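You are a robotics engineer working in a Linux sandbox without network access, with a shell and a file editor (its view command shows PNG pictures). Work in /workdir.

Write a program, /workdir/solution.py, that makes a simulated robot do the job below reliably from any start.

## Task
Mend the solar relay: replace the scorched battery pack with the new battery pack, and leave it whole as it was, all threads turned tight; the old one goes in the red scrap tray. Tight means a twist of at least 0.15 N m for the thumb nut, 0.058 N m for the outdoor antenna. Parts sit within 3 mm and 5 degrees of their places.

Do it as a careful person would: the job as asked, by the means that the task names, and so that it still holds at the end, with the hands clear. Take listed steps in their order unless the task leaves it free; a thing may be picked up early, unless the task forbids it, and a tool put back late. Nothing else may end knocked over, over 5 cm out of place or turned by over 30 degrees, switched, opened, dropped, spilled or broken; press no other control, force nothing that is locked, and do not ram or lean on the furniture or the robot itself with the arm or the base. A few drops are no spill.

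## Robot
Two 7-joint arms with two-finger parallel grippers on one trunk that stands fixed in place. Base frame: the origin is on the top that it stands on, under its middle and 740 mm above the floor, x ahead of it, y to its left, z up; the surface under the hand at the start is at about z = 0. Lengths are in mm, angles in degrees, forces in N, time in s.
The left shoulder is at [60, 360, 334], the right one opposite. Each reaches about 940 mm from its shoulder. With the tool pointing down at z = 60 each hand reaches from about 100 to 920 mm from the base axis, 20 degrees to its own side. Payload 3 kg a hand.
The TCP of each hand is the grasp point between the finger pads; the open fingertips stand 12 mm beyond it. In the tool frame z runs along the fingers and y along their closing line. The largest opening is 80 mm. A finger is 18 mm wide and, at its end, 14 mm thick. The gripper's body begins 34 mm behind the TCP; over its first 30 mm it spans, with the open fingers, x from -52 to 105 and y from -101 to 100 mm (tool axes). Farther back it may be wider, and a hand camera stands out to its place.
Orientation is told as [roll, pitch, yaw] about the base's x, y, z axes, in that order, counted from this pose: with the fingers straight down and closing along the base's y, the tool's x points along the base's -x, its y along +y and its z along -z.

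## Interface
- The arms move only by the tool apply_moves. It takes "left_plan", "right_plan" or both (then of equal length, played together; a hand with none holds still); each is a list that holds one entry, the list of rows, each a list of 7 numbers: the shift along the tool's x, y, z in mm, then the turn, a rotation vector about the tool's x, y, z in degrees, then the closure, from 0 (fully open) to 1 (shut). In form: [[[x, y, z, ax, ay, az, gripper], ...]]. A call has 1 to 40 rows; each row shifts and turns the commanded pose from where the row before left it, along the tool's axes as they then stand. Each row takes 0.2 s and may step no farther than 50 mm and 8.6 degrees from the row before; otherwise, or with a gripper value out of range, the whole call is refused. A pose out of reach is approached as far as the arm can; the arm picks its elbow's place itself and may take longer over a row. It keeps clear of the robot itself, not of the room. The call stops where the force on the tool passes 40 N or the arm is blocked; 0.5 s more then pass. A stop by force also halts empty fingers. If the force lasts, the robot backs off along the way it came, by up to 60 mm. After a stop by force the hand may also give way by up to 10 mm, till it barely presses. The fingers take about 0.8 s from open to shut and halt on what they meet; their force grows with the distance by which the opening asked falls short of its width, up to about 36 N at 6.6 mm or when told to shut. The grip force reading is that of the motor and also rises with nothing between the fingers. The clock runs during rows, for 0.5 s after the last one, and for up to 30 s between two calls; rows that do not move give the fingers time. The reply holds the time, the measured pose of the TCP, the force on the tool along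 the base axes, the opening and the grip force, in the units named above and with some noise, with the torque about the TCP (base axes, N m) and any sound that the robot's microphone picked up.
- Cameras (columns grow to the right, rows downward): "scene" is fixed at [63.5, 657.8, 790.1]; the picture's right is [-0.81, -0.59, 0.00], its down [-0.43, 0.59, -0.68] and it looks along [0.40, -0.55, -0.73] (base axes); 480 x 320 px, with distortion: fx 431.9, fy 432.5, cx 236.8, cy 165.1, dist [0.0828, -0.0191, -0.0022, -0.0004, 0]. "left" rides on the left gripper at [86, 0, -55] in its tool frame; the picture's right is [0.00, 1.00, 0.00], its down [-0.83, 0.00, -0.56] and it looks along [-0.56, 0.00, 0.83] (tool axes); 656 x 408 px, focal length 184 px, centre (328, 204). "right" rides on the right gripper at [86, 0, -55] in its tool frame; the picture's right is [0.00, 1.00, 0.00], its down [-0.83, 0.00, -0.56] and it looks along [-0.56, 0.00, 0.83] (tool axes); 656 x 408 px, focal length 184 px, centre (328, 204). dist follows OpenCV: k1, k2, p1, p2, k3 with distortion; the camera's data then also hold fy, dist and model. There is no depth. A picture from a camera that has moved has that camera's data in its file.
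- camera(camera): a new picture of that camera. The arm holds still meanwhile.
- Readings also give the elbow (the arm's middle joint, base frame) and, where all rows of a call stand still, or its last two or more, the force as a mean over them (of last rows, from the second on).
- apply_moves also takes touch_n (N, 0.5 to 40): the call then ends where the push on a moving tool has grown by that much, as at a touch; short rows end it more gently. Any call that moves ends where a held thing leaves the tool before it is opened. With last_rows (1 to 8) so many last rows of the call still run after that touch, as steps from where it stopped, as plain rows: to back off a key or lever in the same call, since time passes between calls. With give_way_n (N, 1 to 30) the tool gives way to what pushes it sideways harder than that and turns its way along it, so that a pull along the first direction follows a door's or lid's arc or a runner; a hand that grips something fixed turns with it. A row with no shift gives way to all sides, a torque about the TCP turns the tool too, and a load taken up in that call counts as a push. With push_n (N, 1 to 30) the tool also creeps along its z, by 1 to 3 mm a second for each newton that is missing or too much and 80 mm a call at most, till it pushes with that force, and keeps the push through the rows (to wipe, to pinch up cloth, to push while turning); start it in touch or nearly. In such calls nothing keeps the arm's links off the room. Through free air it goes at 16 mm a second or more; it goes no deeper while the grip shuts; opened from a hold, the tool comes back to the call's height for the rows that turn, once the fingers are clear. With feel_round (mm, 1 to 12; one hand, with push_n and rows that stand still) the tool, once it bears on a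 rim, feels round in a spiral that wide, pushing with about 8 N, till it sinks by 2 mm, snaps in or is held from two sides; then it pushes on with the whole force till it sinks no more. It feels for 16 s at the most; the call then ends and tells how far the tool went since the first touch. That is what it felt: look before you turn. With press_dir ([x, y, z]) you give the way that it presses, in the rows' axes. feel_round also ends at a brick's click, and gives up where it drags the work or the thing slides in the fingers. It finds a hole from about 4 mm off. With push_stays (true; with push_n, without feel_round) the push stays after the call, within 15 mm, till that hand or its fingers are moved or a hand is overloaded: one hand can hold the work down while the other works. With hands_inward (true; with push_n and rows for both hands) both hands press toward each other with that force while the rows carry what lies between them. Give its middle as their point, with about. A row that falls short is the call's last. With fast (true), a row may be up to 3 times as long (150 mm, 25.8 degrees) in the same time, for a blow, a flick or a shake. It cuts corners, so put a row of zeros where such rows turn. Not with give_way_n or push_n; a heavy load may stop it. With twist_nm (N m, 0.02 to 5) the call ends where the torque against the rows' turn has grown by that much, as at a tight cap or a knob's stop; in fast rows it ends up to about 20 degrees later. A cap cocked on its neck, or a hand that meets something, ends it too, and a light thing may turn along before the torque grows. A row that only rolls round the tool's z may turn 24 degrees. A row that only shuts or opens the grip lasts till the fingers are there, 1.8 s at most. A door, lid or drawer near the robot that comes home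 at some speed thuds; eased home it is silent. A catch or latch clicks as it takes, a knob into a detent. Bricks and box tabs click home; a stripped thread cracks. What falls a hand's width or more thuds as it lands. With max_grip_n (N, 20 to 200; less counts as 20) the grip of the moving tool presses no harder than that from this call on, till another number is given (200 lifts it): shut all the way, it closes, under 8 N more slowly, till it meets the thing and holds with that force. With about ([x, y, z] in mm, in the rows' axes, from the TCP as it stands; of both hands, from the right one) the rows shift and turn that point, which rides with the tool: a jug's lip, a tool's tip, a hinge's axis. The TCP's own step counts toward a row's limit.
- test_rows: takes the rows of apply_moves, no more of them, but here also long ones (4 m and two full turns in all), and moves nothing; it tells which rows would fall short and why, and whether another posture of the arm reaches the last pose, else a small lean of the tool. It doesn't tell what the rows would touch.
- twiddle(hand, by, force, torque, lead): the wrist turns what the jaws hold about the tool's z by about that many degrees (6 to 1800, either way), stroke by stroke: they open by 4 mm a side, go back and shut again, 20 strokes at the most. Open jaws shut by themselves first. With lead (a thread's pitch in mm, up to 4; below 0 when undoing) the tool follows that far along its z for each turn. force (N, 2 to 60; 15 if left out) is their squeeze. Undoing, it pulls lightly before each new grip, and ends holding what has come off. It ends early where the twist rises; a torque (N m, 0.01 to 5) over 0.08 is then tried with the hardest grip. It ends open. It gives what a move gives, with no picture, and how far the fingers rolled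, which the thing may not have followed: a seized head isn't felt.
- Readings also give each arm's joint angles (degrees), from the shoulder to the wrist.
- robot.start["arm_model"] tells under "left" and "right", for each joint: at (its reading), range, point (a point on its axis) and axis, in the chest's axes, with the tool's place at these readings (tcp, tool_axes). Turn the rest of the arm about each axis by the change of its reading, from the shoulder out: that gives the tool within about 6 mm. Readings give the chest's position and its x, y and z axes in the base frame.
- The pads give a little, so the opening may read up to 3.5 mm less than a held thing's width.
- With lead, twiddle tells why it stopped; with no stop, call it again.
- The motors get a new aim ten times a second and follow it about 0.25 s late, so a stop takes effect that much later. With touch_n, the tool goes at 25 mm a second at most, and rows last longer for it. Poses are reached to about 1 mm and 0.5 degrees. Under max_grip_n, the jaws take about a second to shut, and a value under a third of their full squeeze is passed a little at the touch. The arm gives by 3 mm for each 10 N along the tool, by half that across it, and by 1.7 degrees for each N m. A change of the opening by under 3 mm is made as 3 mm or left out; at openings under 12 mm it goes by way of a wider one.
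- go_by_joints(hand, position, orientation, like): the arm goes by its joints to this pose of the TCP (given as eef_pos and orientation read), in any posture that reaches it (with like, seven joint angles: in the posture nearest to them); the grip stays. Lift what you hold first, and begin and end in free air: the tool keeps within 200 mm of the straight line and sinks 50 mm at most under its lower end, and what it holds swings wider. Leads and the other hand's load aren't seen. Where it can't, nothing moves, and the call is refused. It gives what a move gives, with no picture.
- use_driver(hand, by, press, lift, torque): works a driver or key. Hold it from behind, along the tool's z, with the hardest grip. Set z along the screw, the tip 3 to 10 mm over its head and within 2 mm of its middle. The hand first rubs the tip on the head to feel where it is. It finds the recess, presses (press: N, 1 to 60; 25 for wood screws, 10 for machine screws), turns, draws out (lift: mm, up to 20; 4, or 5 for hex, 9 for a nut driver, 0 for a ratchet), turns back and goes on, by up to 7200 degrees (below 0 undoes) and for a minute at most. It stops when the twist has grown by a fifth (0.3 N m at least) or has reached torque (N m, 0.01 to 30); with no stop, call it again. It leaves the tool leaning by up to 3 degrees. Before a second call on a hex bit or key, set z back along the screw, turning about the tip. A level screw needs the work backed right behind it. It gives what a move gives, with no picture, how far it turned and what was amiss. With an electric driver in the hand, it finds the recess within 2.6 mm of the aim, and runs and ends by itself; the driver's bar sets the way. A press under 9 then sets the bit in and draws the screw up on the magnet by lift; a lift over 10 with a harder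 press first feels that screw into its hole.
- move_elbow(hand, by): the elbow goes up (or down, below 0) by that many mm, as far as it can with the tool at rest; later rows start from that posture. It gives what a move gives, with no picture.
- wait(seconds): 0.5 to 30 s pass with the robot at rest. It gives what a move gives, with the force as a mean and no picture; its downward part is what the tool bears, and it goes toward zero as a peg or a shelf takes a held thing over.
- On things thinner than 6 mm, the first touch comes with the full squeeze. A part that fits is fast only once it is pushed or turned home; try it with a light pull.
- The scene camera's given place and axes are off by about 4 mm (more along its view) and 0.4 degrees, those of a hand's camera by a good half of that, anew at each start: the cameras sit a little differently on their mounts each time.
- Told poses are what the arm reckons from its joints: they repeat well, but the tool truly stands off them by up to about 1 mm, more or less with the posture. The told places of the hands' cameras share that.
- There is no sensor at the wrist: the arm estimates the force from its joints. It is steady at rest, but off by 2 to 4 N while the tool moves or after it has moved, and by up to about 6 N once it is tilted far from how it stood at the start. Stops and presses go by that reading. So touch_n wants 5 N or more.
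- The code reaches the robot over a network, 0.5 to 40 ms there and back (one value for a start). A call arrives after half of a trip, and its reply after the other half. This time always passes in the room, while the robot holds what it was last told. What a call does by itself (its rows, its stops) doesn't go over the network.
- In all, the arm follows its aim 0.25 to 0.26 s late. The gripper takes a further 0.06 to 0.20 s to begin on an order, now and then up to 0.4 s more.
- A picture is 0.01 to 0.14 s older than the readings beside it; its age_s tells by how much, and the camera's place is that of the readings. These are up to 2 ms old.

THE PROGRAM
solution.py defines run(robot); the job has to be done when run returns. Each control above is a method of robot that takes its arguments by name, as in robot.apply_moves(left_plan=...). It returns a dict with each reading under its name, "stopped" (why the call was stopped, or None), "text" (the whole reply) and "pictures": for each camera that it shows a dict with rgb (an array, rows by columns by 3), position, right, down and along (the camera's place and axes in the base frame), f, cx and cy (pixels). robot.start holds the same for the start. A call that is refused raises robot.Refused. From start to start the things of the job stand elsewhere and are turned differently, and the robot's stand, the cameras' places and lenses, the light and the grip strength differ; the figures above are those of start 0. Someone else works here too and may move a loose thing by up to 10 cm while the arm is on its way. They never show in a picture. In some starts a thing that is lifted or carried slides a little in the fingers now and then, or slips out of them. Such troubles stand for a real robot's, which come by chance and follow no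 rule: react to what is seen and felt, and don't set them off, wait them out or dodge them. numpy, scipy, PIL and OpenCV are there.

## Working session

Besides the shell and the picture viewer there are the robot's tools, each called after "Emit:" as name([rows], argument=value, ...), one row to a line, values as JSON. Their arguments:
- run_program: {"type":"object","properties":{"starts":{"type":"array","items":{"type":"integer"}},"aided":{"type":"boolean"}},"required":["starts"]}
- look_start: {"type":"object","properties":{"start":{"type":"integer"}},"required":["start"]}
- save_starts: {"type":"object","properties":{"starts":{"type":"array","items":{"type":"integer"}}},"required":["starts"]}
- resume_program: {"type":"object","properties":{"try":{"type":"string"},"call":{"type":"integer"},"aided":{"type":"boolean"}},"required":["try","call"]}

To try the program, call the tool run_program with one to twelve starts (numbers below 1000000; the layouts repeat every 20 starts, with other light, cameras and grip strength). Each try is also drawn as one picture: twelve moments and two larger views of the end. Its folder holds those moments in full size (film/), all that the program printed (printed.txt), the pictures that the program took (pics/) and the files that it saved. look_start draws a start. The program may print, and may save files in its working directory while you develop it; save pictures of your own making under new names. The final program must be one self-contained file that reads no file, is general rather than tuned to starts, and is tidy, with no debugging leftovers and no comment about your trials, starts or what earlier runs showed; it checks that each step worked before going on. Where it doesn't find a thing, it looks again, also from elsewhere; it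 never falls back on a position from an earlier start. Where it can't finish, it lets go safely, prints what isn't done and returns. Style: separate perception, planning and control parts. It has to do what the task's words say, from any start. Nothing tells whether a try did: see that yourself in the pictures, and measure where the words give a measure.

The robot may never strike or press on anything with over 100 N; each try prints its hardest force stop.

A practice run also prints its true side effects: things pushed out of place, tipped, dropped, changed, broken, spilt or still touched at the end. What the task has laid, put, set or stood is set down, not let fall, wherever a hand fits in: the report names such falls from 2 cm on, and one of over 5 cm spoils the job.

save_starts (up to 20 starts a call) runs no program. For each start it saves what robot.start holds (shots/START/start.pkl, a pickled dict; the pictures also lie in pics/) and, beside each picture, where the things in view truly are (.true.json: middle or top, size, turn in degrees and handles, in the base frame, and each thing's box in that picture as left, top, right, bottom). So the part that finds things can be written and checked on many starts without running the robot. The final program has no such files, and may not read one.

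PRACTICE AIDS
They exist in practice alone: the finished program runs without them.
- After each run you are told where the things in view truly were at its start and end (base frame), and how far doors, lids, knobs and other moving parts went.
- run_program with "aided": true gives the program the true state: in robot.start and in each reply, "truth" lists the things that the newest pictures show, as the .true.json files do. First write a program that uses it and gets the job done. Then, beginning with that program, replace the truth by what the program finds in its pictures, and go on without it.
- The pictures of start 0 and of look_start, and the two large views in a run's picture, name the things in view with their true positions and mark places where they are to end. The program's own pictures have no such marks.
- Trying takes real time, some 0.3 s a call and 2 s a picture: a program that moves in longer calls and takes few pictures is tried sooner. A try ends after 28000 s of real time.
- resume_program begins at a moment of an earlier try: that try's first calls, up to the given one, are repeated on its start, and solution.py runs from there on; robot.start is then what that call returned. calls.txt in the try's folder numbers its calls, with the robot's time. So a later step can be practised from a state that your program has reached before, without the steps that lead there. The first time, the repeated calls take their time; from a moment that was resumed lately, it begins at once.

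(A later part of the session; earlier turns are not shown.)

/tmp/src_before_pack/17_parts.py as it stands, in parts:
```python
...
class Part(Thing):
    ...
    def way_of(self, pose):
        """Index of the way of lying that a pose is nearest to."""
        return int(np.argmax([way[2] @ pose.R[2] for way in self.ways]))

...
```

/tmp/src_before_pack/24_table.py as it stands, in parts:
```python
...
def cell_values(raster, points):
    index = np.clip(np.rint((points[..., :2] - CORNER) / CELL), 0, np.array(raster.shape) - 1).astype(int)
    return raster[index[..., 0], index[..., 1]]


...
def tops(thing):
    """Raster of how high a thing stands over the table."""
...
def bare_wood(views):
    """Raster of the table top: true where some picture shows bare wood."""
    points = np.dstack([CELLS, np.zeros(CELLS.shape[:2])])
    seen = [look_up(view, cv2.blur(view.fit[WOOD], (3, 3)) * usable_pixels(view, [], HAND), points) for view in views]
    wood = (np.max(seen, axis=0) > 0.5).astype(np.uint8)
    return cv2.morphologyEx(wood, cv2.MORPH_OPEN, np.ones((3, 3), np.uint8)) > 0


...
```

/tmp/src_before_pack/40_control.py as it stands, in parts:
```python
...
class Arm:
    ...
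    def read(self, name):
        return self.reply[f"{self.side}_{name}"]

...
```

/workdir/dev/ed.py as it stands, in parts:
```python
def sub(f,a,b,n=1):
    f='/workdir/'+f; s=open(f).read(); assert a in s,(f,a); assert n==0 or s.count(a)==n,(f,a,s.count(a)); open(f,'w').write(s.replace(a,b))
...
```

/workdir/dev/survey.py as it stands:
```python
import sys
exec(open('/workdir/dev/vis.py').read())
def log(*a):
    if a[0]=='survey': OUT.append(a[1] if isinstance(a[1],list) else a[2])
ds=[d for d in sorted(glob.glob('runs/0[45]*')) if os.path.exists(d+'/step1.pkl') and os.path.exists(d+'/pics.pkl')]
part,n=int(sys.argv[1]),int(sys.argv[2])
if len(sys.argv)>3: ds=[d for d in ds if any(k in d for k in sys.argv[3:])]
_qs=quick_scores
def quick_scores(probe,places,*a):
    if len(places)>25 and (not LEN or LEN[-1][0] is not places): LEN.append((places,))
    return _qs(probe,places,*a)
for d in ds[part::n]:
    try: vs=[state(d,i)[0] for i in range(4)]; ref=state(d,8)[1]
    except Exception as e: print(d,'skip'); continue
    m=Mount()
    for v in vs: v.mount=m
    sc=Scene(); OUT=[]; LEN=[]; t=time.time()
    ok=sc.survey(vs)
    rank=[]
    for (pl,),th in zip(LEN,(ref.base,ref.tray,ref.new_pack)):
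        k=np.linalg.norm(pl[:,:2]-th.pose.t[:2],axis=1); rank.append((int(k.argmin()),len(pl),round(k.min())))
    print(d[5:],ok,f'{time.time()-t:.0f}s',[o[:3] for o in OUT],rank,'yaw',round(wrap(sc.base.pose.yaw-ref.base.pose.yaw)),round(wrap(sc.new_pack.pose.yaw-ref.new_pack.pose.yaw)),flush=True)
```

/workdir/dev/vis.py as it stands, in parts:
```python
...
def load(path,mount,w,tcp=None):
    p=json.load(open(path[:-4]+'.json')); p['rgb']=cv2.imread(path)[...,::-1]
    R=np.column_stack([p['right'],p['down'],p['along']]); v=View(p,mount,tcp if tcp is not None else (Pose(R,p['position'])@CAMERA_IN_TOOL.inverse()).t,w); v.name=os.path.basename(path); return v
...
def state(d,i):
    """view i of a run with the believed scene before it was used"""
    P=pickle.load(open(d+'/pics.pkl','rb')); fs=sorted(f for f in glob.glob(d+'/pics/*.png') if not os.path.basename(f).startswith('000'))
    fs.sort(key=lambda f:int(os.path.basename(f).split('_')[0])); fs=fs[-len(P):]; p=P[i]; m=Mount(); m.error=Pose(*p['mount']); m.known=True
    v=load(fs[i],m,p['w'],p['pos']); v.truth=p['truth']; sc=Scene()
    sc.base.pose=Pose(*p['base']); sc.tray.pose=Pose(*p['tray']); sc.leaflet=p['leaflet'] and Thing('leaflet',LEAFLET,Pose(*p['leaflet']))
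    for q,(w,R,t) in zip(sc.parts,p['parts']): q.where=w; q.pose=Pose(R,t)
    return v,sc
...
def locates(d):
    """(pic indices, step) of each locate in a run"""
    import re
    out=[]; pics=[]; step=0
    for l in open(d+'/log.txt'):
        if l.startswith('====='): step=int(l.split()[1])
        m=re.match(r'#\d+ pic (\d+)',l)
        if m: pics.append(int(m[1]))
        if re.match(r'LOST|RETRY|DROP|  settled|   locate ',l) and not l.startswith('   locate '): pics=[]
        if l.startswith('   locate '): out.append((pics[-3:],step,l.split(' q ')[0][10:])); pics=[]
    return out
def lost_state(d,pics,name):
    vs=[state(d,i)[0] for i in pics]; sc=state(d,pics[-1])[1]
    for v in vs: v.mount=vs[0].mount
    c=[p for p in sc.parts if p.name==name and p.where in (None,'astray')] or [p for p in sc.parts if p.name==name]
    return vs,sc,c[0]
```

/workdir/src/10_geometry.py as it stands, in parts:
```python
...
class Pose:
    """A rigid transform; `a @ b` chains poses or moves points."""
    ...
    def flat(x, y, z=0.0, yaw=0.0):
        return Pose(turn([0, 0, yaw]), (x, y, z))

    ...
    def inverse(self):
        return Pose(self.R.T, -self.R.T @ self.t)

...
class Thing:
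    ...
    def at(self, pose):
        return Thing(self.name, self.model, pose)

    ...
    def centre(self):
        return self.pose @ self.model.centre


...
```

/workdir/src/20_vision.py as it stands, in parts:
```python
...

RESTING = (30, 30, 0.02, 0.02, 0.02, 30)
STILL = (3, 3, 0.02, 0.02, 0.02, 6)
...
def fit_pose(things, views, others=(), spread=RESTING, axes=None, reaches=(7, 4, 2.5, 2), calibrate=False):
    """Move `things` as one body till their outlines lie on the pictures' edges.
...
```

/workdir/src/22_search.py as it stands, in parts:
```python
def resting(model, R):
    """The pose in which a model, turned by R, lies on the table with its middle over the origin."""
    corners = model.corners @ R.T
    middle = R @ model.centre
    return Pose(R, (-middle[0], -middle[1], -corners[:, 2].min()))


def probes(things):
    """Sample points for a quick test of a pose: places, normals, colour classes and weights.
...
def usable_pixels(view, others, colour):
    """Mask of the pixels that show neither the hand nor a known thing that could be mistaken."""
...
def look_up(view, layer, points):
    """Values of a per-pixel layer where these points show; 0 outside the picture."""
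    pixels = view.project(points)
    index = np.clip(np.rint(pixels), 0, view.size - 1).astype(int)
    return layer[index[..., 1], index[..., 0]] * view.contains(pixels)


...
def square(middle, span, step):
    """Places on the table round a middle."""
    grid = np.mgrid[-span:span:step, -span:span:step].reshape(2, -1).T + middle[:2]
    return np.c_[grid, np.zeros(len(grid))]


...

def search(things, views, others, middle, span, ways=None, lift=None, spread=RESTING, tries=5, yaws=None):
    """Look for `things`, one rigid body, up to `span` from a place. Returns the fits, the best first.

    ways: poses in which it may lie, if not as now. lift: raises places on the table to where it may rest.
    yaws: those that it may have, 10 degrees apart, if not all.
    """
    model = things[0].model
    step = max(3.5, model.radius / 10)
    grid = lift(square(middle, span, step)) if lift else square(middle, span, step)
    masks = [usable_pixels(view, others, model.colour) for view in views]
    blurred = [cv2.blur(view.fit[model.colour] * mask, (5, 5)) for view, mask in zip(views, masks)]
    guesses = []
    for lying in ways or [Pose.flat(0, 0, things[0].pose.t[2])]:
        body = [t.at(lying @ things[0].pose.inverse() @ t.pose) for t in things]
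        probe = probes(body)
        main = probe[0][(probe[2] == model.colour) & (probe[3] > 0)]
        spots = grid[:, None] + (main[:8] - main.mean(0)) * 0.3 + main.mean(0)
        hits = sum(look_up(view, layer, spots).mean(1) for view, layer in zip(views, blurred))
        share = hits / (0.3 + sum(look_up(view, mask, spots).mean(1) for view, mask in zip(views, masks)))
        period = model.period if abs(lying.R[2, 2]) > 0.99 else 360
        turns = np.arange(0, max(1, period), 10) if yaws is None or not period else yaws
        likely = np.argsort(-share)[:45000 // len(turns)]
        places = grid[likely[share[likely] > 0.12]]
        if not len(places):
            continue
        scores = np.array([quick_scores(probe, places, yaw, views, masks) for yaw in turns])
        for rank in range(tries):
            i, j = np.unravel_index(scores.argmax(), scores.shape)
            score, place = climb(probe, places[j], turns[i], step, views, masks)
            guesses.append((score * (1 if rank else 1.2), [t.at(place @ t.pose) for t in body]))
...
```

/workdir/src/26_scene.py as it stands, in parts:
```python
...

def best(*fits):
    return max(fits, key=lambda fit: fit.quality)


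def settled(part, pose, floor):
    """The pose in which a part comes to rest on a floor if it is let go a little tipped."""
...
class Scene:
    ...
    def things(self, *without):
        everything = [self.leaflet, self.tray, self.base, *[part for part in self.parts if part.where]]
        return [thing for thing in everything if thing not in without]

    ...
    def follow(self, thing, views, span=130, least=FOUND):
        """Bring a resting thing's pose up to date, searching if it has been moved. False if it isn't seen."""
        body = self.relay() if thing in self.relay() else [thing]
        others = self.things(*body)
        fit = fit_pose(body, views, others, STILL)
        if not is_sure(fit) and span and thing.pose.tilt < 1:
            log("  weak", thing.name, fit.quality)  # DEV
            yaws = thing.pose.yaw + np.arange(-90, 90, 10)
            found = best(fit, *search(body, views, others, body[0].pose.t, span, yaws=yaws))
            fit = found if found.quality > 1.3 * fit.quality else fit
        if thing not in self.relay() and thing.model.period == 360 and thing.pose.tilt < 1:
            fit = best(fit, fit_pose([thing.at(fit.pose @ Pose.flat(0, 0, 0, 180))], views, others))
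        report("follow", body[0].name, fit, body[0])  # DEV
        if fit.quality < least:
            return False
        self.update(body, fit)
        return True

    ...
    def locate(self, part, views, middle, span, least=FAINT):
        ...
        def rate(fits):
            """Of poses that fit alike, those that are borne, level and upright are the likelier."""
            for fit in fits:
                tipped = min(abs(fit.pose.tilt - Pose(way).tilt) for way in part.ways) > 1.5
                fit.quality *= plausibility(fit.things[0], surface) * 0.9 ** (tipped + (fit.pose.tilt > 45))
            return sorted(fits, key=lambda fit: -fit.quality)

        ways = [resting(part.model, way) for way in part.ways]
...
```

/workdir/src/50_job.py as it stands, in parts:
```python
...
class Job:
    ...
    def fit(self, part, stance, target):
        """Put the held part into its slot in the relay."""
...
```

```bash
cd /workdir; cat src/24_table.py; sed -n 1,200p src/30_planning.py; cat dev/reg.py | head -40
```

```text
CELL = 4.0
CORNER = np.array([-100.0, -700.0])
CELLS = np.mgrid[:250, :375].transpose(1, 2, 0) * CELL + CORNER


def cell_values(raster, points):
    index = np.clip(np.rint((points[..., :2] - CORNER) / CELL), 0, np.array(raster.shape) - 1).astype(int)
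    return raster[index[..., 0], index[..., 1]]


def grown(raster, by):
    size = 2 * round(by / CELL) + 1
    return cv2.dilate(raster, cv2.getStructuringElement(cv2.MORPH_ELLIPSE, (size, size)) if size > 3 else None)


def tops(thing):
    """Raster of how high a thing stands over the table."""
    near = np.linalg.norm(CELLS - thing.centre[:2], axis=-1) < thing.model.radius + CELL
    sky = np.r_[thing.centre[:2], 1e5]
    rays = unit(np.c_[CELLS[near], np.zeros(near.sum())] - sky)
    reach = np.min([solid.hit(thing.pose.inverse() @ sky, rays @ thing.pose.R)[0]
                    for solid in thing.model.solids], axis=0)
    raster = np.zeros(CELLS.shape[:2], np.float32)
    raster[near] = np.maximum(sky[2] + reach * rays[:, 2], 0)
    return raster


def surroundings(wood):
    """Raster of the robot's own posts, of the wall behind the table and of what may stand beside it."""
    raster = np.max([tops(fixture) for fixture in FIXTURES], axis=0)
    sides = np.flatnonzero(wood.sum(0) > 25)
    raster[:, :sides[0]] = raster[:, sides[-1]:] = 320
    raster[np.flatnonzero(wood.sum(1) > 20)[-1] - 3:] = 2000
    return raster


def height_map(things, around):
    """Raster of how high anything stands over the table, a little oversize."""
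    raster = np.max([around, *[grown(tops(thing), 4) if thing.model is LEAFLET else tops(thing)
                               for thing in things]], axis=0)
    return grown(raster + np.float32(3) * (raster > 0), 4)


def plausibility(thing, surface):
    """How likely a thing lies as it does on a raster of heights: it is neither sunk in nor left to fall."""
    points = thing.pose @ thing.model.skin
    sunk = (points[:, 2] < cell_values(-grown(-surface, 4), points) - 3).mean()
    feet = points[points[:, 2] < cell_values(grown(surface, 4), points) + 2.5] - thing.centre
    borne = len(feet) > 0 and (feet @ ring(1, 0).T).max(0).min() > -2
    return (1 if borne else 0.75) * (1 - sunk) ** 2


def bare_wood(views):
    """Raster of the table top: true where some picture shows bare wood."""
    points = np.dstack([CELLS, np.zeros(CELLS.shape[:2])])
    seen = [look_up(view, cv2.blur(view.fit[WOOD], (3, 3)) * usable_pixels(view, [], HAND), points) for view in views]
    wood = (np.max(seen, axis=0) > 0.5).astype(np.uint8)
    return cv2.morphologyEx(wood, cv2.MORPH_OPEN, np.ones((3, 3), np.uint8)) > 0


def find_leaflet(wood, views):
    """The standing leaflet hides a strip of wood, with bare wood before it and at both ends."""
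    along = np.linspace(-200, 200, 21)
    hidden = np.array([(x, y, 0) for x in along for y in (-90, -70, -40)])
    before = np.array([(x, -103, 0) for x in along])
    beside = np.array([(x, y, 0) for x in (-220, 220) for y in (-100, -90, -75)])
    places = CELLS[110:230:2, 50:300:2].reshape(-1, 2)
    best, pose = 0.0, None
    for yaw in range(-130, -49, 2):
        share = [cell_values(wood, places[:, None] + (Pose.flat(0, 0, 0, yaw) @ points)[:, :2]).mean(1)
                 for points in (hidden, before, beside)]
        score = (1 - share[0]) ** 2 * share[1] * (0.2 + 0.8 * share[2])
        if score.max() > best:
            best, pose = score.max(), Pose.flat(*places[score.argmax()], 0, yaw)
    if best < 0.35:
        return None
    return fit_pose([Thing("leaflet", LEAFLET, pose)], views, reaches=(12, 8, 5, 3)).things[0]


# =============================================================================
# Planning
# =============================================================================
# A stance is a pose of the tool as (x, y, z, yaw, lean about its x, lean about its y).
# Its yaw is not wrapped: it tells how far the wrist is wound.

WRIST_IN_TOOL = (0, 0, -215)
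CEILING = 480
MOST_LEAN = 56


def upright(x, y, z, yaw):
    return np.array([x, y, z, yaw, 0.0, 0.0])


def changed(stance, z=None, yaw=None):
    return np.r_[stance[:2], stance[2] if z is None else z, stance[3] if yaw is None else yaw, stance[4:]]


def backed(stance, distance):
    """The stance drawn back along the tool's axis."""
    return np.r_[tool_pose(stance) @ (0, 0, -distance), stance[3:]]


def lean_of(tool):
    return 180 - tool.tilt


def tool_pose(stance):
    return Pose(turn([0, 0, stance[3]]) @ DOWN @ turn([stance[4], stance[5], 0]), stance[:3])


def stance_of(pose, near_yaw):
    down = -pose.R[2]
    axis = np.cross(down, (0, 0, 1))
    lean = unit(axis) * math.degrees(math.atan2(np.linalg.norm(axis), down[2]))
    yaw = Pose(pose.R @ turn(lean).T @ DOWN).yaw
    return np.r_[pose.t, near_yaw + wrap(yaw - near_yaw), lean[:2]]


def between(start, goal, step):
    """Stances from start to goal, close enough for one row each."""
    gap = np.asarray(goal) - start
    n = max(1, math.ceil(np.linalg.norm(gap[:3]) / step), math.ceil(np.linalg.norm(gap[3:]) / 8.2))
    return list(np.linspace(start, goal, n + 1)[1:])


class Reach:
    """Where one arm works well with the tool pointing down."""

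    NEAR, FAR, CAMERA_NEAR, OTHER_NEAR = 285, 788, 228, 190
    WRIST = (-190, 100)

    def __init__(self, side):
        self.refused = []
        self.sign = 1 if side == "left" else -1
        self.shoulder = np.array([60.0, 360.0 * self.sign])
        self.open_side = (-80 * self.sign, -45 * self.sign)
        self.rest = upright(280, 670 * self.sign, 380, 50 * self.sign)

    def distance(self, place):
        return np.linalg.norm(np.asarray(place)[..., :2] - self.shoulder, axis=-1)

    def bearing(self, place):
        way = np.asarray(place)[..., :2] - self.shoulder
        return np.degrees(np.arctan2(way[..., 1], way[..., 0]))

    def place_at(self, distance, bearing):
        return self.shoulder + distance * np.array([math.cos(math.radians(bearing)), math.sin(math.radians(bearing))])

    def yaw_at(self, place, wrist):
        return self.bearing(place) + self.sign * wrist

    def wrist(self, stance):
        return self.sign * (stance[3] - self.bearing(stance))

    def stance_for(self, tool):
        """The stance for a pose of the tool, with the wrist wound to lie nearest to the middle of its range."""
        return stance_of(tool, self.yaw_at(tool.t, sum(self.WRIST) / 2))

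    def covers(self, place):
        return (self.NEAR < self.distance(place)) & (self.distance(place) < self.FAR)

    def allows(self, stance):
        wrist, camera = tool_pose(stance) @ [WRIST_IN_TOOL, (113, 0, -50)]
        return (self.covers(wrist) and self.distance(camera) >= self.CAMERA_NEAR
                and self.WRIST[0] <= self.wrist(stance) <= self.WRIST[1])

    def ease(self, stance):
        """By how much the wrist keeps off the limits of its reach and off the other arm's shoulder."""
        wrist = tool_pose(stance) @ WRIST_IN_TOOL
        own, other = self.distance(wrist), self.distance(wrist * (1, -1, 1))
        return min(own - self.NEAR, self.FAR - own, other - self.OTHER_NEAR)

    def has_refused(self, stance):
        """Whether the arm has already failed to get to a stance like this one."""
        return any((np.abs(stance - other) < (20, 20, 60, 35, 7, 7)).all() for other in self.refused)

    def nearest(self, place, margin=90):
        """The place nearest to the given one where the wrist may turn all round."""
        own, other = self.distance(CELLS), self.distance(CELLS * (1, -1))
        places = CELLS[(self.NEAR + margin < own) & (own < self.FAR - margin) & (other > self.OTHER_NEAR + margin)]
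        return places[np.linalg.norm(places - place[:2], axis=1).argmin()]


def slab(x0, x1, y0, y1, z):
    x, y = np.meshgrid(*[np.linspace(a, b, math.ceil(abs(b - a) / 9) + 1) for a, b in ((x0, x1), (y0, y1))])
    return np.c_[x.ravel(), y.ravel(), np.full(x.size, z)]


def hand_slabs(opening, least=None):
    """The underside of gripper, camera and fingers as (x0, x1, y0, y1, z), in the tool frame.

    least: the narrowest opening that the fingers pass through, if they move.
    """
    slabs = [(-26, 26, -101, 101, -34), (-33, 33, -101, 101, -48), (-53, -26, -17, 17, -44), (26, 114, -35, 35, -46)]
    inner = (opening if least is None else least) / 2
    return slabs + [(-9, 9, *sorted((side * inner, side * (opening / 2 + outer))), z)
                    for side in (1, -1) for outer, z in ((14, 12), (21, -6), (40, -20))]


@functools.lru_cache(64)
def hand_points(opening, least=None):
    return np.vstack([slab(*bounds) for bounds in hand_slabs(opening, least)])


def misses(tool, opening, cloud, margin=0.5):
    """Whether the open hand, coming along its axis to a pose, misses all points of a cloud."""
    local = tool.inverse() @ cloud
    x, y, z = local[(np.abs(local[:, :2]) < 115 + margin).all(1)].T
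    slabs = np.array(hand_slabs(opening)[::-1]) + margin * np.array([-1, 1, -1, 1, 1])
    return not any(((z < low) & (x0 < x) & (x < x1) & (y0 < y) & (y < y1)).any() for x0, x1, y0, y1, low in slabs)


def cloud_of(things):
    """Points on the edges and on the tops of things."""
    surface = np.max([tops(thing) for thing in things], axis=0)
    return np.vstack([np.c_[CELLS[surface > 0], surface[surface > 0]], *[t.pose @ t.model.skin for t in things]])


def footprint(model):
    """Points that cover a model's underside."""
    low, high = model.corners.min(0), model.corners.max(0)
    return slab(low[0], high[0], low[1], high[1], low[2])


WRIST_POINTS = np.vstack([slab(-33, 33, -101, 101, -75), slab(-33, 33, -101, 101, -100), ring(50, -80),
                          ring(63, -130), ring(63, -180), ring(110, -230), ring(110, -300)])


def slack(heights, stance, points):
    """By how much points that ride with the tool clear what is under them."""
    if math.hypot(*stance[4:]) > 20:
        points = np.vstack([points, WRIST_POINTS])
    points = tool_pose(stance) @ points
    return float((points[:, 2] - cell_values(heights, points)).min())


def swing(reach, start, goal):
    """Stances a third of a row apart that swing round the shoulder from start to goal."""
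    ends = np.array([[reach.distance(s), reach.bearing(s), *s[2:]] for s in (start, goal)])
    length = math.hypot(ends[1, 0] - ends[0, 0], ends[:, 0].max() * math.radians(ends[1, 1] - ends[0, 1]))
    rows = max(1, math.ceil(length / 34), math.ceil(np.linalg.norm(goal[3:] - start[3:]) / 8.1))
    return [np.r_[reach.place_at(*row[:2]), row[2:]] for row in np.linspace(*ends, 3 * rows + 1)[1:]]


def route(reach, corners, heights, points, floor):
    """Stances past these corners, no higher than the things below demand and no lower than floor."""
    start, goal = corners[0], corners[-1]
    path = [start, *[stance for a, b in zip(corners, corners[1:]) for stance in swing(reach, a, b)]]
    need = np.array([stance[2] - slack(heights, stance, points) + 10 for stance in path])
    need = np.array([need[max(0, i - 4):i + 5].max() for i in range(0, len(need), 3)])
    need = np.minimum(np.maximum.accumulate(need), np.maximum.accumulate(need[::-1])[::-1])
    gone = np.arange(len(need)) * 25
    z = np.max([need, np.full(len(need), floor), start[2] - gone, goal[2] - gone[::-1]], axis=0)
    path = [start, *[changed(stance, z=height) for stance, height in zip(path[::3], z)], goal]
    return [stance for a, b in zip(path, path[1:]) if np.abs(b - a).max() > 0.01 for stance in between(a, b, 45)]


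def way_out(start, heights, points):
    """Stances that take the hand out of the margin round a tall thing, if it stands within that."""
    def is_clear(stance):
        return stance[2] - slack(heights, stance, points) < CEILING - 10

    if is_clear(start):
        return []
    heights = grown(heights, 4)
    steps = [np.r_[shift, yaw, 0, 0] for radius in (0, 10, 25) for shift in ring(radius, 0, n=8)
             for yaw in (0, -15, 15)]
    goal = next((start + step for step in sorted(steps, key=np.linalg.norm) if is_clear(start + step)), start)
    return between(start, goal, 10)


def routes(reach, start, goal, heights, points, floor):
    """Ways from start to goal, short and low ones first. The wrist turns on the way or at one place."""
    def wound(place, like):
        return np.r_[place[:2], like[2], reach.yaw_at(place, reach.wrist(like)), like[4:]]

    out = way_out(start, heights, points)
    start = out[-1] if out else start
# regression: refit each resting/held small part in saved pictures
exec(open('/workdir/dev/vis.py').read())
from multiprocessing import Pool
import collections
def log(*a): pass
def report(*a): pass
NAMES=sys.argv[1].split(',')
TN={'thumb nut':'thumb nut','sleeve':'sleeve','antenna':'antenna','cover':'solar cover','board':'board','clamp':'clamp','old pack':'scorched','new pack':'new batt'}
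HALF={'cover':37.5,'new pack':10,'old pack':10,'board':6,'sleeve':7,'clamp':7.5,'thumb nut':8,'antenna':48}
def one(d):
    P=pickle.load(open(d+'/pics.pkl','rb')); out=[]
    for i,p in enumerate(P):
        if 'parts' not in p or i<8 or not p['truth']: continue
        near=[k for k,(w,R,t) in enumerate(p['parts']) if w and np.linalg.norm(t[:2]-p['pos'][:2])<12 and p['pos'][2]-t[2]<150]
        near=[k for k in near if relay_parts()[k].name in NAMES]
        if not near: continue
        v,sc=state(d,i)
        for k in near:
            q=sc.parts[k]; ts=[t for t in v.truth if TN[q.name] in t['name'] and 'centre' in t and np.linalg.norm(np.array(t['centre'])-q.centre)<8]
            if not ts or (q.name=='sleeve' and q.where=='relay' and sc.parts[4].where=='relay'): continue
            o=sc.things(q); held=q.where=='hand'
            f=fit_pose([q],[v],o,ROUND_IN_HAND if held else SEATED if q.where=='relay' else RESTING,v.hand.pose.R if held else None,(4,3,2,2) if q.where=='relay' else (7,4,2.5,2))
            out.append(((q.name,q.where,'close' if p['pos'][2]-q.pose.t[2]<q.height+10 else 'far'),f.quality,f.edges,f.area,*(v.hand.pose.R.T@(f.pose@(0,0,HALF[q.name])-ts[0]['centre']))))
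    return out
with Pool(2) as p: R=sum(p.map(one,sys.argv[2:]),[])
for k in sorted({r[0] for r in R}):
    a=np.array([r[1:] for r in R if r[0]==k]); np.set_printoptions(precision=2,suppress=True)
    print(k,len(a),'q,e,a med',np.median(a[:,:3],0),'min',a[:,:3].min(0),'err',a[:,3:].mean(0),'sd',a[:,3:].std(0))
```

```bash
cd /workdir; cat > dev/prefilter.py <<'E'
# rank of the finally found place in the prefilter, for recorded far locates
import sys
exec(open('/workdir/dev/vis.py').read())
def log(*a): pass
def report(*a): pass
todo=[]
for d in sorted(glob.glob('runs/04[0-9]*')+glob.glob('runs/05*')):
    if not os.path.exists(d+'/pics.pkl') or not os.path.exists(d+'/log.txt'): continue
    seen=set()
    for l in locates(d):
        if len(l[0])==3 and l[1] not in seen: seen.add(l[1]); todo.append((d,l))
print(len(todo))
pickle.dump(todo,open('/workdir/dev/far.pkl','wb'))
import collections; print(collections.Counter(l[2] for d,l in todo))
E
python3 dev/prefilter.py; cat > /tmp/a.py <<'E'
import sys
exec(open('/workdir/dev/vis.py').read())
def log(*a): pass
def report(*a): pass
todo=pickle.load(open('/workdir/dev/far.pkl','rb'))
for d,(pics,st,name) in todo[int(sys.argv[1])::2]:
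    try:
        vs,sc,p=lost_state(d,pics,name); k=sc.parts.index(p)
        true=state(d,pics[-1]+4)[1].parts[k]
    except Exception as e: continue
    if true.where not in ('table','astray','studs'): continue
    wood=bare_wood([state(d,i)[0] for i in range(4)])
    hull=np.zeros(wood.shape,np.uint8); cv2.fillConvexPoly(hull,cv2.convexHull(cv2.findNonZero(wood.astype(np.uint8))),1)
    others=sc.things(p); model=p.model
    surface = np.max([tops(thing) for thing in others if thing is not sc.leaflet], axis=0)
    step=max(3.5,model.radius/10); grid=square(vs[0].hand.pose.t,260,step); grid[:,2]=cell_values(surface,grid)
    masks=[usable_pixels(v,others,model.colour) for v in vs]; blurred=[cv2.blur(v.fit[model.colour]*m,(5,5)) for v,m in zip(vs,masks)]
    way=p.way_of(true.pose); probe=probes([p.at(resting(model,p.ways[way]))]); main=probe[0][(probe[2]==model.colour)&(probe[3]>0)]
    j=np.linalg.norm(grid[:,:2]-true.centre[:2],axis=1).argmin(); on=cell_values(hull,grid)>0
    s=f'{d[5:]} S{st} {name[:7]:7} way{way} z{true.centre[2]:3.0f} '
    for sc_ in (0.3,np.linspace(0.1,0.9,8)[:,None]):
        spots=grid[:,None]+(main[:8]-main.mean(0))*sc_+main.mean(0)
        share=sum(look_up(v,l,spots).mean(1) for v,l in zip(vs,blurred))/(0.3+sum(look_up(v,m,spots).mean(1) for v,m in zip(vs,masks)))
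        s+=f'| share {share[j]:.2f} rank {(share>share[j]).sum():5} on table {((share>share[j])&on).sum():5} of {((share>0.12)&on).sum():5} '
    print(s,flush=True)
E
python3 /tmp/a.py 0 > /tmp/o1 & python3 /tmp/a.py 1 > /tmp/o2; wait; sort -k3,4 /tmp/o1 /tmp/o2 | cut -c10- | awk '{print}' | head -90
```

```text
59
Counter({'thumb nut': 13, 'board': 8, 'cover': 8, 'old pack': 8, 'sleeve': 7, 'antenna': 6, 'new pack': 5, 'clamp': 4})
407 S1 antenna way0 z  6 | share 0.21 rank   196 on table   196 of   397 | share 0.37 rank    30 on table    30 of   391 
409 S18 antenna way0 z117 | share 0.82 rank    36 on table    36 of   614 | share 0.79 rank    47 on table    47 of   636 
429 S18 antenna way0 z 48 | share 0.79 rank    84 on table    84 of   538 | share 0.70 rank   131 on table   131 of   532 
420 S18 antenna way1 z  6 | share 0.45 rank    45 on table    45 of   159 | share 0.50 rank    25 on table    25 of   147 
429 S1 antenna way1 z  6 | share 0.43 rank   123 on table   123 of   310 | share 0.50 rank    66 on table    66 of   306 
1101 S14 board   way0 z  6 | share 0.03 rank   259 on table   259 of   184 | share 0.41 rank    82 on table    82 of   217 
2110 S14 board   way0 z 54 | share 0.06 rank   384 on table   384 of   301 | share 0.35 rank   115 on table   115 of   324 
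420 S5 board   way0 z  6 | share 0.13 rank   190 on table   190 of   191 | share 0.37 rank    89 on table    89 of   231 
423 S5 board   way0 z 14 | share 0.16 rank   199 on table   199 of   207 | share 0.30 rank   148 on table   148 of   258 
424 S5 board   way0 z  6 | share 0.14 rank   199 on table   199 of   203 | share 0.38 rank    83 on table    83 of   242 
427 S5 board   way0 z  6 | share 0.06 rank   209 on table   209 of   188 | share 0.20 rank   184 on table   184 of   230 
429 S14 board   way0 z 11 | share 0.26 rank   161 on table   161 of   198 | share 0.37 rank   120 on table   120 of   246 
423 S11 clamp   way0 z  8 | share 0.46 rank    38 on table    38 of   224 | share 0.25 rank   139 on table   139 of   260 
429 S11 clamp   way0 z 38 | share 0.43 rank    25 on table    25 of   275 | share 0.21 rank   146 on table   146 of   347 
425 S8 clamp   way1 z  9 | share 0.43 rank    32 on table    32 of   235 | share 0.29 rank    44 on table    44 of   239 
409 S15 cover   way0 z 43 | share 0.76 rank    79 on table    79 of   504 | share 0.63 rank    83 on table    83 of   545 
410 S15 cover   way0 z 38 | share 0.83 rank    47 on table    47 of   751 | share 0.87 rank     7 on table     7 of   803 
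410 S4 cover   way0 z 48 | share 0.86 rank    14 on table    14 of   367 | share 0.64 rank    35 on table    35 of   385 
414 S4 cover   way0 z 48 | share 0.70 rank    34 on table    34 of   374 | share 0.54 rank    45 on table    45 of   382 
415 S15 cover   way0 z 38 | share 0.86 rank    54 on table    54 of   426 | share 0.89 rank    11 on table    11 of   469 
2103 S4 cover   way0 z 48 | share 0.74 rank   163 on table   163 of   689 | share 0.69 rank   144 on table   144 of   740 
420 S4 cover   way0 z 48 | share 0.75 rank    84 on table    84 of   404 | share 0.63 rank    62 on table    62 of   437 
423 S15 cover   way0 z 98 | share 0.13 rank   666 on table   666 of   691 | share 0.17 rank   605 on table   605 of   699 
415 S10 new pac way0 z 15 | share 0.18 rank   278 on table   246 of   281 | share 0.50 rank    42 on table    42 of   317 
2110 S10 new pac way0 z 10 | share 0.13 rank   233 on table   233 of   239 | share 0.26 rank   168 on table   168 of   287 
2128 S10 new pac way0 z 10 | share 0.47 rank    76 on table    76 of   265 | share 0.51 rank    37 on table    37 of   302 
424 S10 new pac way3 z 51 | share 0.71 rank    32 on table    32 of   482 | share 0.66 rank    34 on table    34 of   545 
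425 S10 new pac way0 z 10 | share 0.11 rank   265 on table   265 of   262 | share 0.40 rank    77 on table    77 of   299 
1114 S9 old pac way0 z 20 | share 0.47 rank   131 on table   131 of  2858 | share 0.61 rank     0 on table     0 of  2877 
1117 S9 old pac way0 z 22 | share 0.38 rank   702 on table   702 of  3676 | share 0.44 rank   201 on table   201 of  3813 
1124 S9 old pac way0 z 24 | share 0.51 rank    81 on table    81 of  2743 | share 0.40 rank   105 on table   105 of  2636 
2128 S9 old pac way3 z 44 | share 0.78 rank    16 on table    16 of  2911 | share 0.68 rank    18 on table    18 of  2873 
2128 S9 old pac way3 z 47 | share 0.80 rank    12 on table    12 of  3384 | share 0.78 rank     4 on table     4 of  3415 
420 S9 old pac way5 z 10 | share 0.81 rank    11 on table    11 of  2583 | share 0.80 rank     0 on table     0 of  2547 
421 S9 old pac way0 z 21 | share 0.55 rank   137 on table   137 of  3685 | share 0.54 rank    19 on table    19 of  3789 
427 S9 old pac way0 z 23 | share 0.49 rank   434 on table   434 of  3740 | share 0.41 rank   429 on table   429 of  3825 
409 S13 sleeve  way0 z 40 | share 0.38 rank  2754 on table  2754 of  4178 | share 0.36 rank  2869 on table  2869 of  4262 
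410 S13 sleeve  way0 z 41 | share 0.28 rank  2939 on table  2939 of  4017 | share 0.31 rank  2722 on table  2722 of  4097 
410 S6 sleeve  way0 z 17 | share 0.39 rank  2025 on table  2025 of  3711 | share 0.67 rank   975 on table   975 of  3768 
414 S13 sleeve  way0 z 40 | share 0.49 rank  1129 on table  1129 of  3242 | share 0.47 rank  1135 on table  1135 of  3368 
424 S7 sleeve  way0 z  7 | share 0.62 rank   562 on table   562 of  2840 | share 0.60 rank   512 on table   512 of  2912 
424 S6 sleeve  way1 z  8 | share 0.90 rank    51 on table    51 of  3202 | share 0.87 rank    17 on table    17 of  3268 
404 S2 thumb n way0 z  8 | share 0.91 rank     0 on table     0 of   112 | share 0.89 rank     5 on table     5 of   118 
408 S17 thumb n way0 z  8 | share 0.90 rank     3 on table     3 of   839 | share 0.88 rank     5 on table     5 of   831 
408 S3 thumb n way1 z 79 | share 0.91 rank     3 on table     3 of   460 | share 0.87 rank     2 on table     2 of   449 
412 S17 thumb n way0 z  8 | share 0.90 rank     3 on table     3 of   689 | share 0.86 rank     3 on table     3 of   681 
414 S17 thumb n way0 z 75 | share 0.90 rank    14 on table    14 of   545 | share 0.89 rank     6 on table     6 of   534 
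414 S2 thumb n way3 z  8 | share 0.88 rank    12 on table    12 of   314 | share 0.86 rank     4 on table     4 of   288 
415 S16 thumb n way0 z 81 | share 0.91 rank     0 on table     0 of   367 | share 0.87 rank    10 on table    10 of   363 
2110 S16 thumb n way0 z  8 | share 0.91 rank     0 on table     0 of   571 | share 0.88 rank     7 on table     7 of   554 
421 S3 thumb n way0 z 75 | share 0.89 rank    16 on table    16 of   643 | share 0.90 rank     5 on table     5 of   637 
424 S16 thumb n way0 z  8 | share 0.89 rank     9 on table     9 of   648 | share 0.88 rank     4 on table     4 of   649 
424 S2 thumb n way0 z 75 | share 0.90 rank    12 on table    12 of   768 | share 0.90 rank     3 on table     3 of   764 
425 S16 thumb n way0 z 75 | share 0.89 rank    19 on table    19 of   581 | share 0.90 rank     4 on table     4 of   566 
428 S2 thumb n way0 z  8 | share 0.90 rank    10 on table    10 of   764 | share 0.91 rank     1 on table     1 of   765 
```

```bash
cd /workdir; cat > /tmp/e.py <<'E'
exec(open('/workdir/dev/ed.py').read())
sub('src/22_search.py','''    guesses = []
    for lying in ways or [Pose.flat(0, 0, things[0].pose.t[2])]:
''','''    guesses, effort = [], max(45000, 270000 // len(ways or [None]))
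    for lying in ways or [Pose.flat(0, 0, things[0].pose.t[2])]:
''')
sub('src/22_search.py','''        main = probe[0][(probe[2] == model.colour) & (probe[3] > 0)]
        spots = grid[:, None] + (main[:8] - main.mean(0)) * 0.3 + main.mean(0)
''','''        main = probe[0][(probe[2] == model.colour) & (probe[3] > 0)][:12]
        axis = np.r_[0, 0, main[:, 2].mean()]
        spots = grid[:, None] + axis + (main - axis) * np.linspace(0.1, 0.9, len(main))[:, None]
''')
sub('src/22_search.py','[:45000 // len(turns)]','[:effort // len(turns)]')
sub('src/22_search.py','''    return sorted(fits, key=lambda fit: -fit.quality)
''','''    if fits and yaws is None and model.period == 360:
        fits.append(fit_pose(turned_round(best(*fits).things), views, others, spread, reaches=(6, 4, 3, 2)))
    return sorted(fits, key=lambda fit: -fit.quality)
''')
sub('src/22_search.py','''def search(things''','''def turned_round(things):
    """A body turned by half a turn about the upright through its first thing."""
    axis = Pose.flat(*things[0].centre[:2])
    return [thing.at(axis @ Pose.flat(0, 0, 0, 180) @ axis.inverse() @ thing.pose) for thing in things]


def search(things''')
sub('src/26_scene.py','''def best(*fits):
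    return max(fits, key=lambda fit: fit.quality)


''','')
sub('src/20_vision.py','''RESTING = (30''','''def best(*fits):
    return max(fits, key=lambda fit: fit.quality)


RESTING = (30''')
sub('src/26_scene.py','fit_pose([thing.at(fit.pose @ Pose.flat(0, 0, 0, 180))], views, others)','fit_pose(turned_round(fit.things), views, others)')
E
python3 /tmp/e.py; python3 dev/survey.py 0 2 053_ 054_ > /tmp/o1 & python3 dev/survey.py 1 2 053_ 054_ > /tmp/o2; wait; sort /tmp/o1 /tmp/o2
```

```text
053_start3100 True 15s [[0.88, 0.56, 0.56], [0.79, 0.78, 0.76], [0.75, 0.51, 0.36]] [(870, 3157, 5), (15, 337, 3), (306, 960, 1)] yaw 0 0
053_start3101 True 14s [[0.88, 0.53, 0.53], [0.57, 0.56, 0.11], [0.82, 0.53, 0.43]] [(659, 3024, 2), (15, 330, 3), (823, 909, 1)] yaw 0 0
053_start3102 True 15s [[0.81, 0.57, 0.57], [0.6, 0.59, 0.18], [0.69, 0.48, 0.4]] [(515, 3622, 2), (14, 345, 5), (492, 1034, 1)] yaw 0 0
053_start3103 True 12s [[0.8, 0.49, 0.49], [0.66, 0.66, 0.19], [0.56, 0.4, 0.4]] [(711, 3199, 6), (5, 336, 2), (244, 436, 1)] yaw 0 0
053_start3104 True 12s [[0.73, 0.52, 0.52], [0.51, 0.5, 0.46], [0.58, 0.44, 0.3]] [(789, 3255, 5), (17, 337, 3), (447, 760, 2)] yaw 0 0
053_start3105 True 13s [[0.89, 0.53, 0.53], [0.7, 0.69, 0.69], [0.67, 0.67, 0.52]] [(350, 3232, 4), (0, 340, 4), (1005, 1263, 2)] yaw 0 0
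053_start3106 True 16s [[0.87, 0.6, 0.6], [0.61, 0.6, 0.6], [0.84, 0.56, 0.43]] [(1594, 3882, 6), (13, 342, 2), (608, 1212, 2)] yaw 0 0
053_start3107 True 13s [[0.85, 0.51, 0.52], [0.73, 0.72, 0.72], [0.67, 0.49, 0.35]] [(1019, 3359, 5), (2, 346, 2), (142, 738, 2)] yaw 0 0
053_start3108 True 14s [[0.85, 0.58, 0.58], [0.66, 0.38, 0.22], [0.73, 0.56, 0.37]] [(859, 3079, 2), (16, 338, 5), (558, 944, 2)] yaw 0 0
053_start3109 True 14s [[0.85, 0.47, 0.47], [0.76, 0.76, 0.76], [0.73, 0.53, 0.39]] [(1289, 3158, 5), (13, 347, 5), (679, 1117, 1)] yaw 0 0
053_start3110 True 14s [[0.89, 0.62, 0.62], [0.51, 0.51, 0.16], [0.72, 0.48, 0.37]] [(1147, 3007, 3), (11, 333, 1), (627, 1123, 2)] yaw 0 0
053_start3111 True 14s [[0.86, 0.59, 0.59], [0.69, 0.68, 0.68], [0.7, 0.52, 0.38]] [(1000, 3046, 6), (8, 342, 2), (348, 934, 2)] yaw 0 0
054_start420 True 15s [[0.85, 0.54, 0.54], [0.66, 0.66, 0.62], [0.67, 0.47, 0.31]] [(962, 3179, 4), (6, 342, 1), (290, 888, 1)] yaw 0 0
054_start421 True 14s [[0.87, 0.54, 0.54], [0.61, 0.6, 0.12], [0.74, 0.47, 0.38]] [(639, 2966, 2), (1, 330, 2), (798, 930, 1)] yaw 0 0
054_start422 True 16s [[0.85, 0.58, 0.58], [0.66, 0.66, 0.21], [0.74, 0.51, 0.42]] [(613, 3608, 3), (10, 343, 5), (447, 993, 1)] yaw 0 0
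054_start423 True 13s [[0.84, 0.52, 0.52], [0.67, 0.67, 0.22], [0.71, 0.48, 0.48]] [(976, 3197, 6), (6, 338, 3), (270, 539, 0)] yaw 0 0
054_start424 True 15s [[0.89, 0.59, 0.59], [0.72, 0.7, 0.68], [0.68, 0.47, 0.34]] [(1230, 3234, 5), (21, 346, 1), (411, 995, 2)] yaw 0 0
054_start425 True 14s [[0.86, 0.5, 0.5], [0.71, 0.71, 0.7], [0.63, 0.63, 0.5]] [(396, 3210, 4), (7, 335, 4), (930, 1188, 1)] yaw 0 0
054_start426 True 16s [[0.83, 0.56, 0.56], [0.55, 0.28, 0.2], [0.8, 0.54, 0.41]] [(1148, 3934, 6), (1, 344, 2), (578, 1040, 2)] yaw 180 0
054_start427 True 13s [[0.86, 0.52, 0.52], [0.74, 0.72, 0.71], [0.67, 0.49, 0.36]] [(702, 3281, 4), (10, 341, 4), (222, 676, 2)] yaw 0 0
054_start428 True 13s [[0.86, 0.59, 0.59], [0.69, 0.26, 0.2], [0.76, 0.76, 0.57]] [(976, 3070, 2), (11, 340, 4), (606, 959, 0)] yaw 0 0
054_start429 True 15s [[0.88, 0.49, 0.49], [0.74, 0.71, 0.7], [0.74, 0.53, 0.39]] [(1178, 3248, 5), (3, 354, 5), (406, 1209, 2)] yaw 0 0
```

```bash
cd /workdir && ls && wc -l src/*.py && cat build.sh && ls runs | tail -15
```

```text
__pycache__
build.sh
dev
pics
runs
shots
solution.py
src
start0
    37 src/00_head.py
   159 src/10_geometry.py
    40 src/15_models.py
   103 src/17_parts.py
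   268 src/20_vision.py
   156 src/22_search.py
    79 src/24_table.py
   243 src/26_scene.py
   459 src/30_planning.py
   186 src/40_control.py
   509 src/50_job.py
  2239 total
#!/bin/sh
# ./build.sh dev | final
cd /workdir
if [ "$1" = final ]; then cat src/*.py | grep -v '# DEV$' > solution.py; else cat src/*.py dev/wrap.py > solution.py; fi
python3 -m py_compile solution.py && wc -l solution.py
053_start3107
053_start3108
053_start3109
053_start3110
053_start3111
054_start420
054_start421
054_start422
054_start423
054_start424
054_start425
054_start426
054_start427
054_start428
054_start429
```

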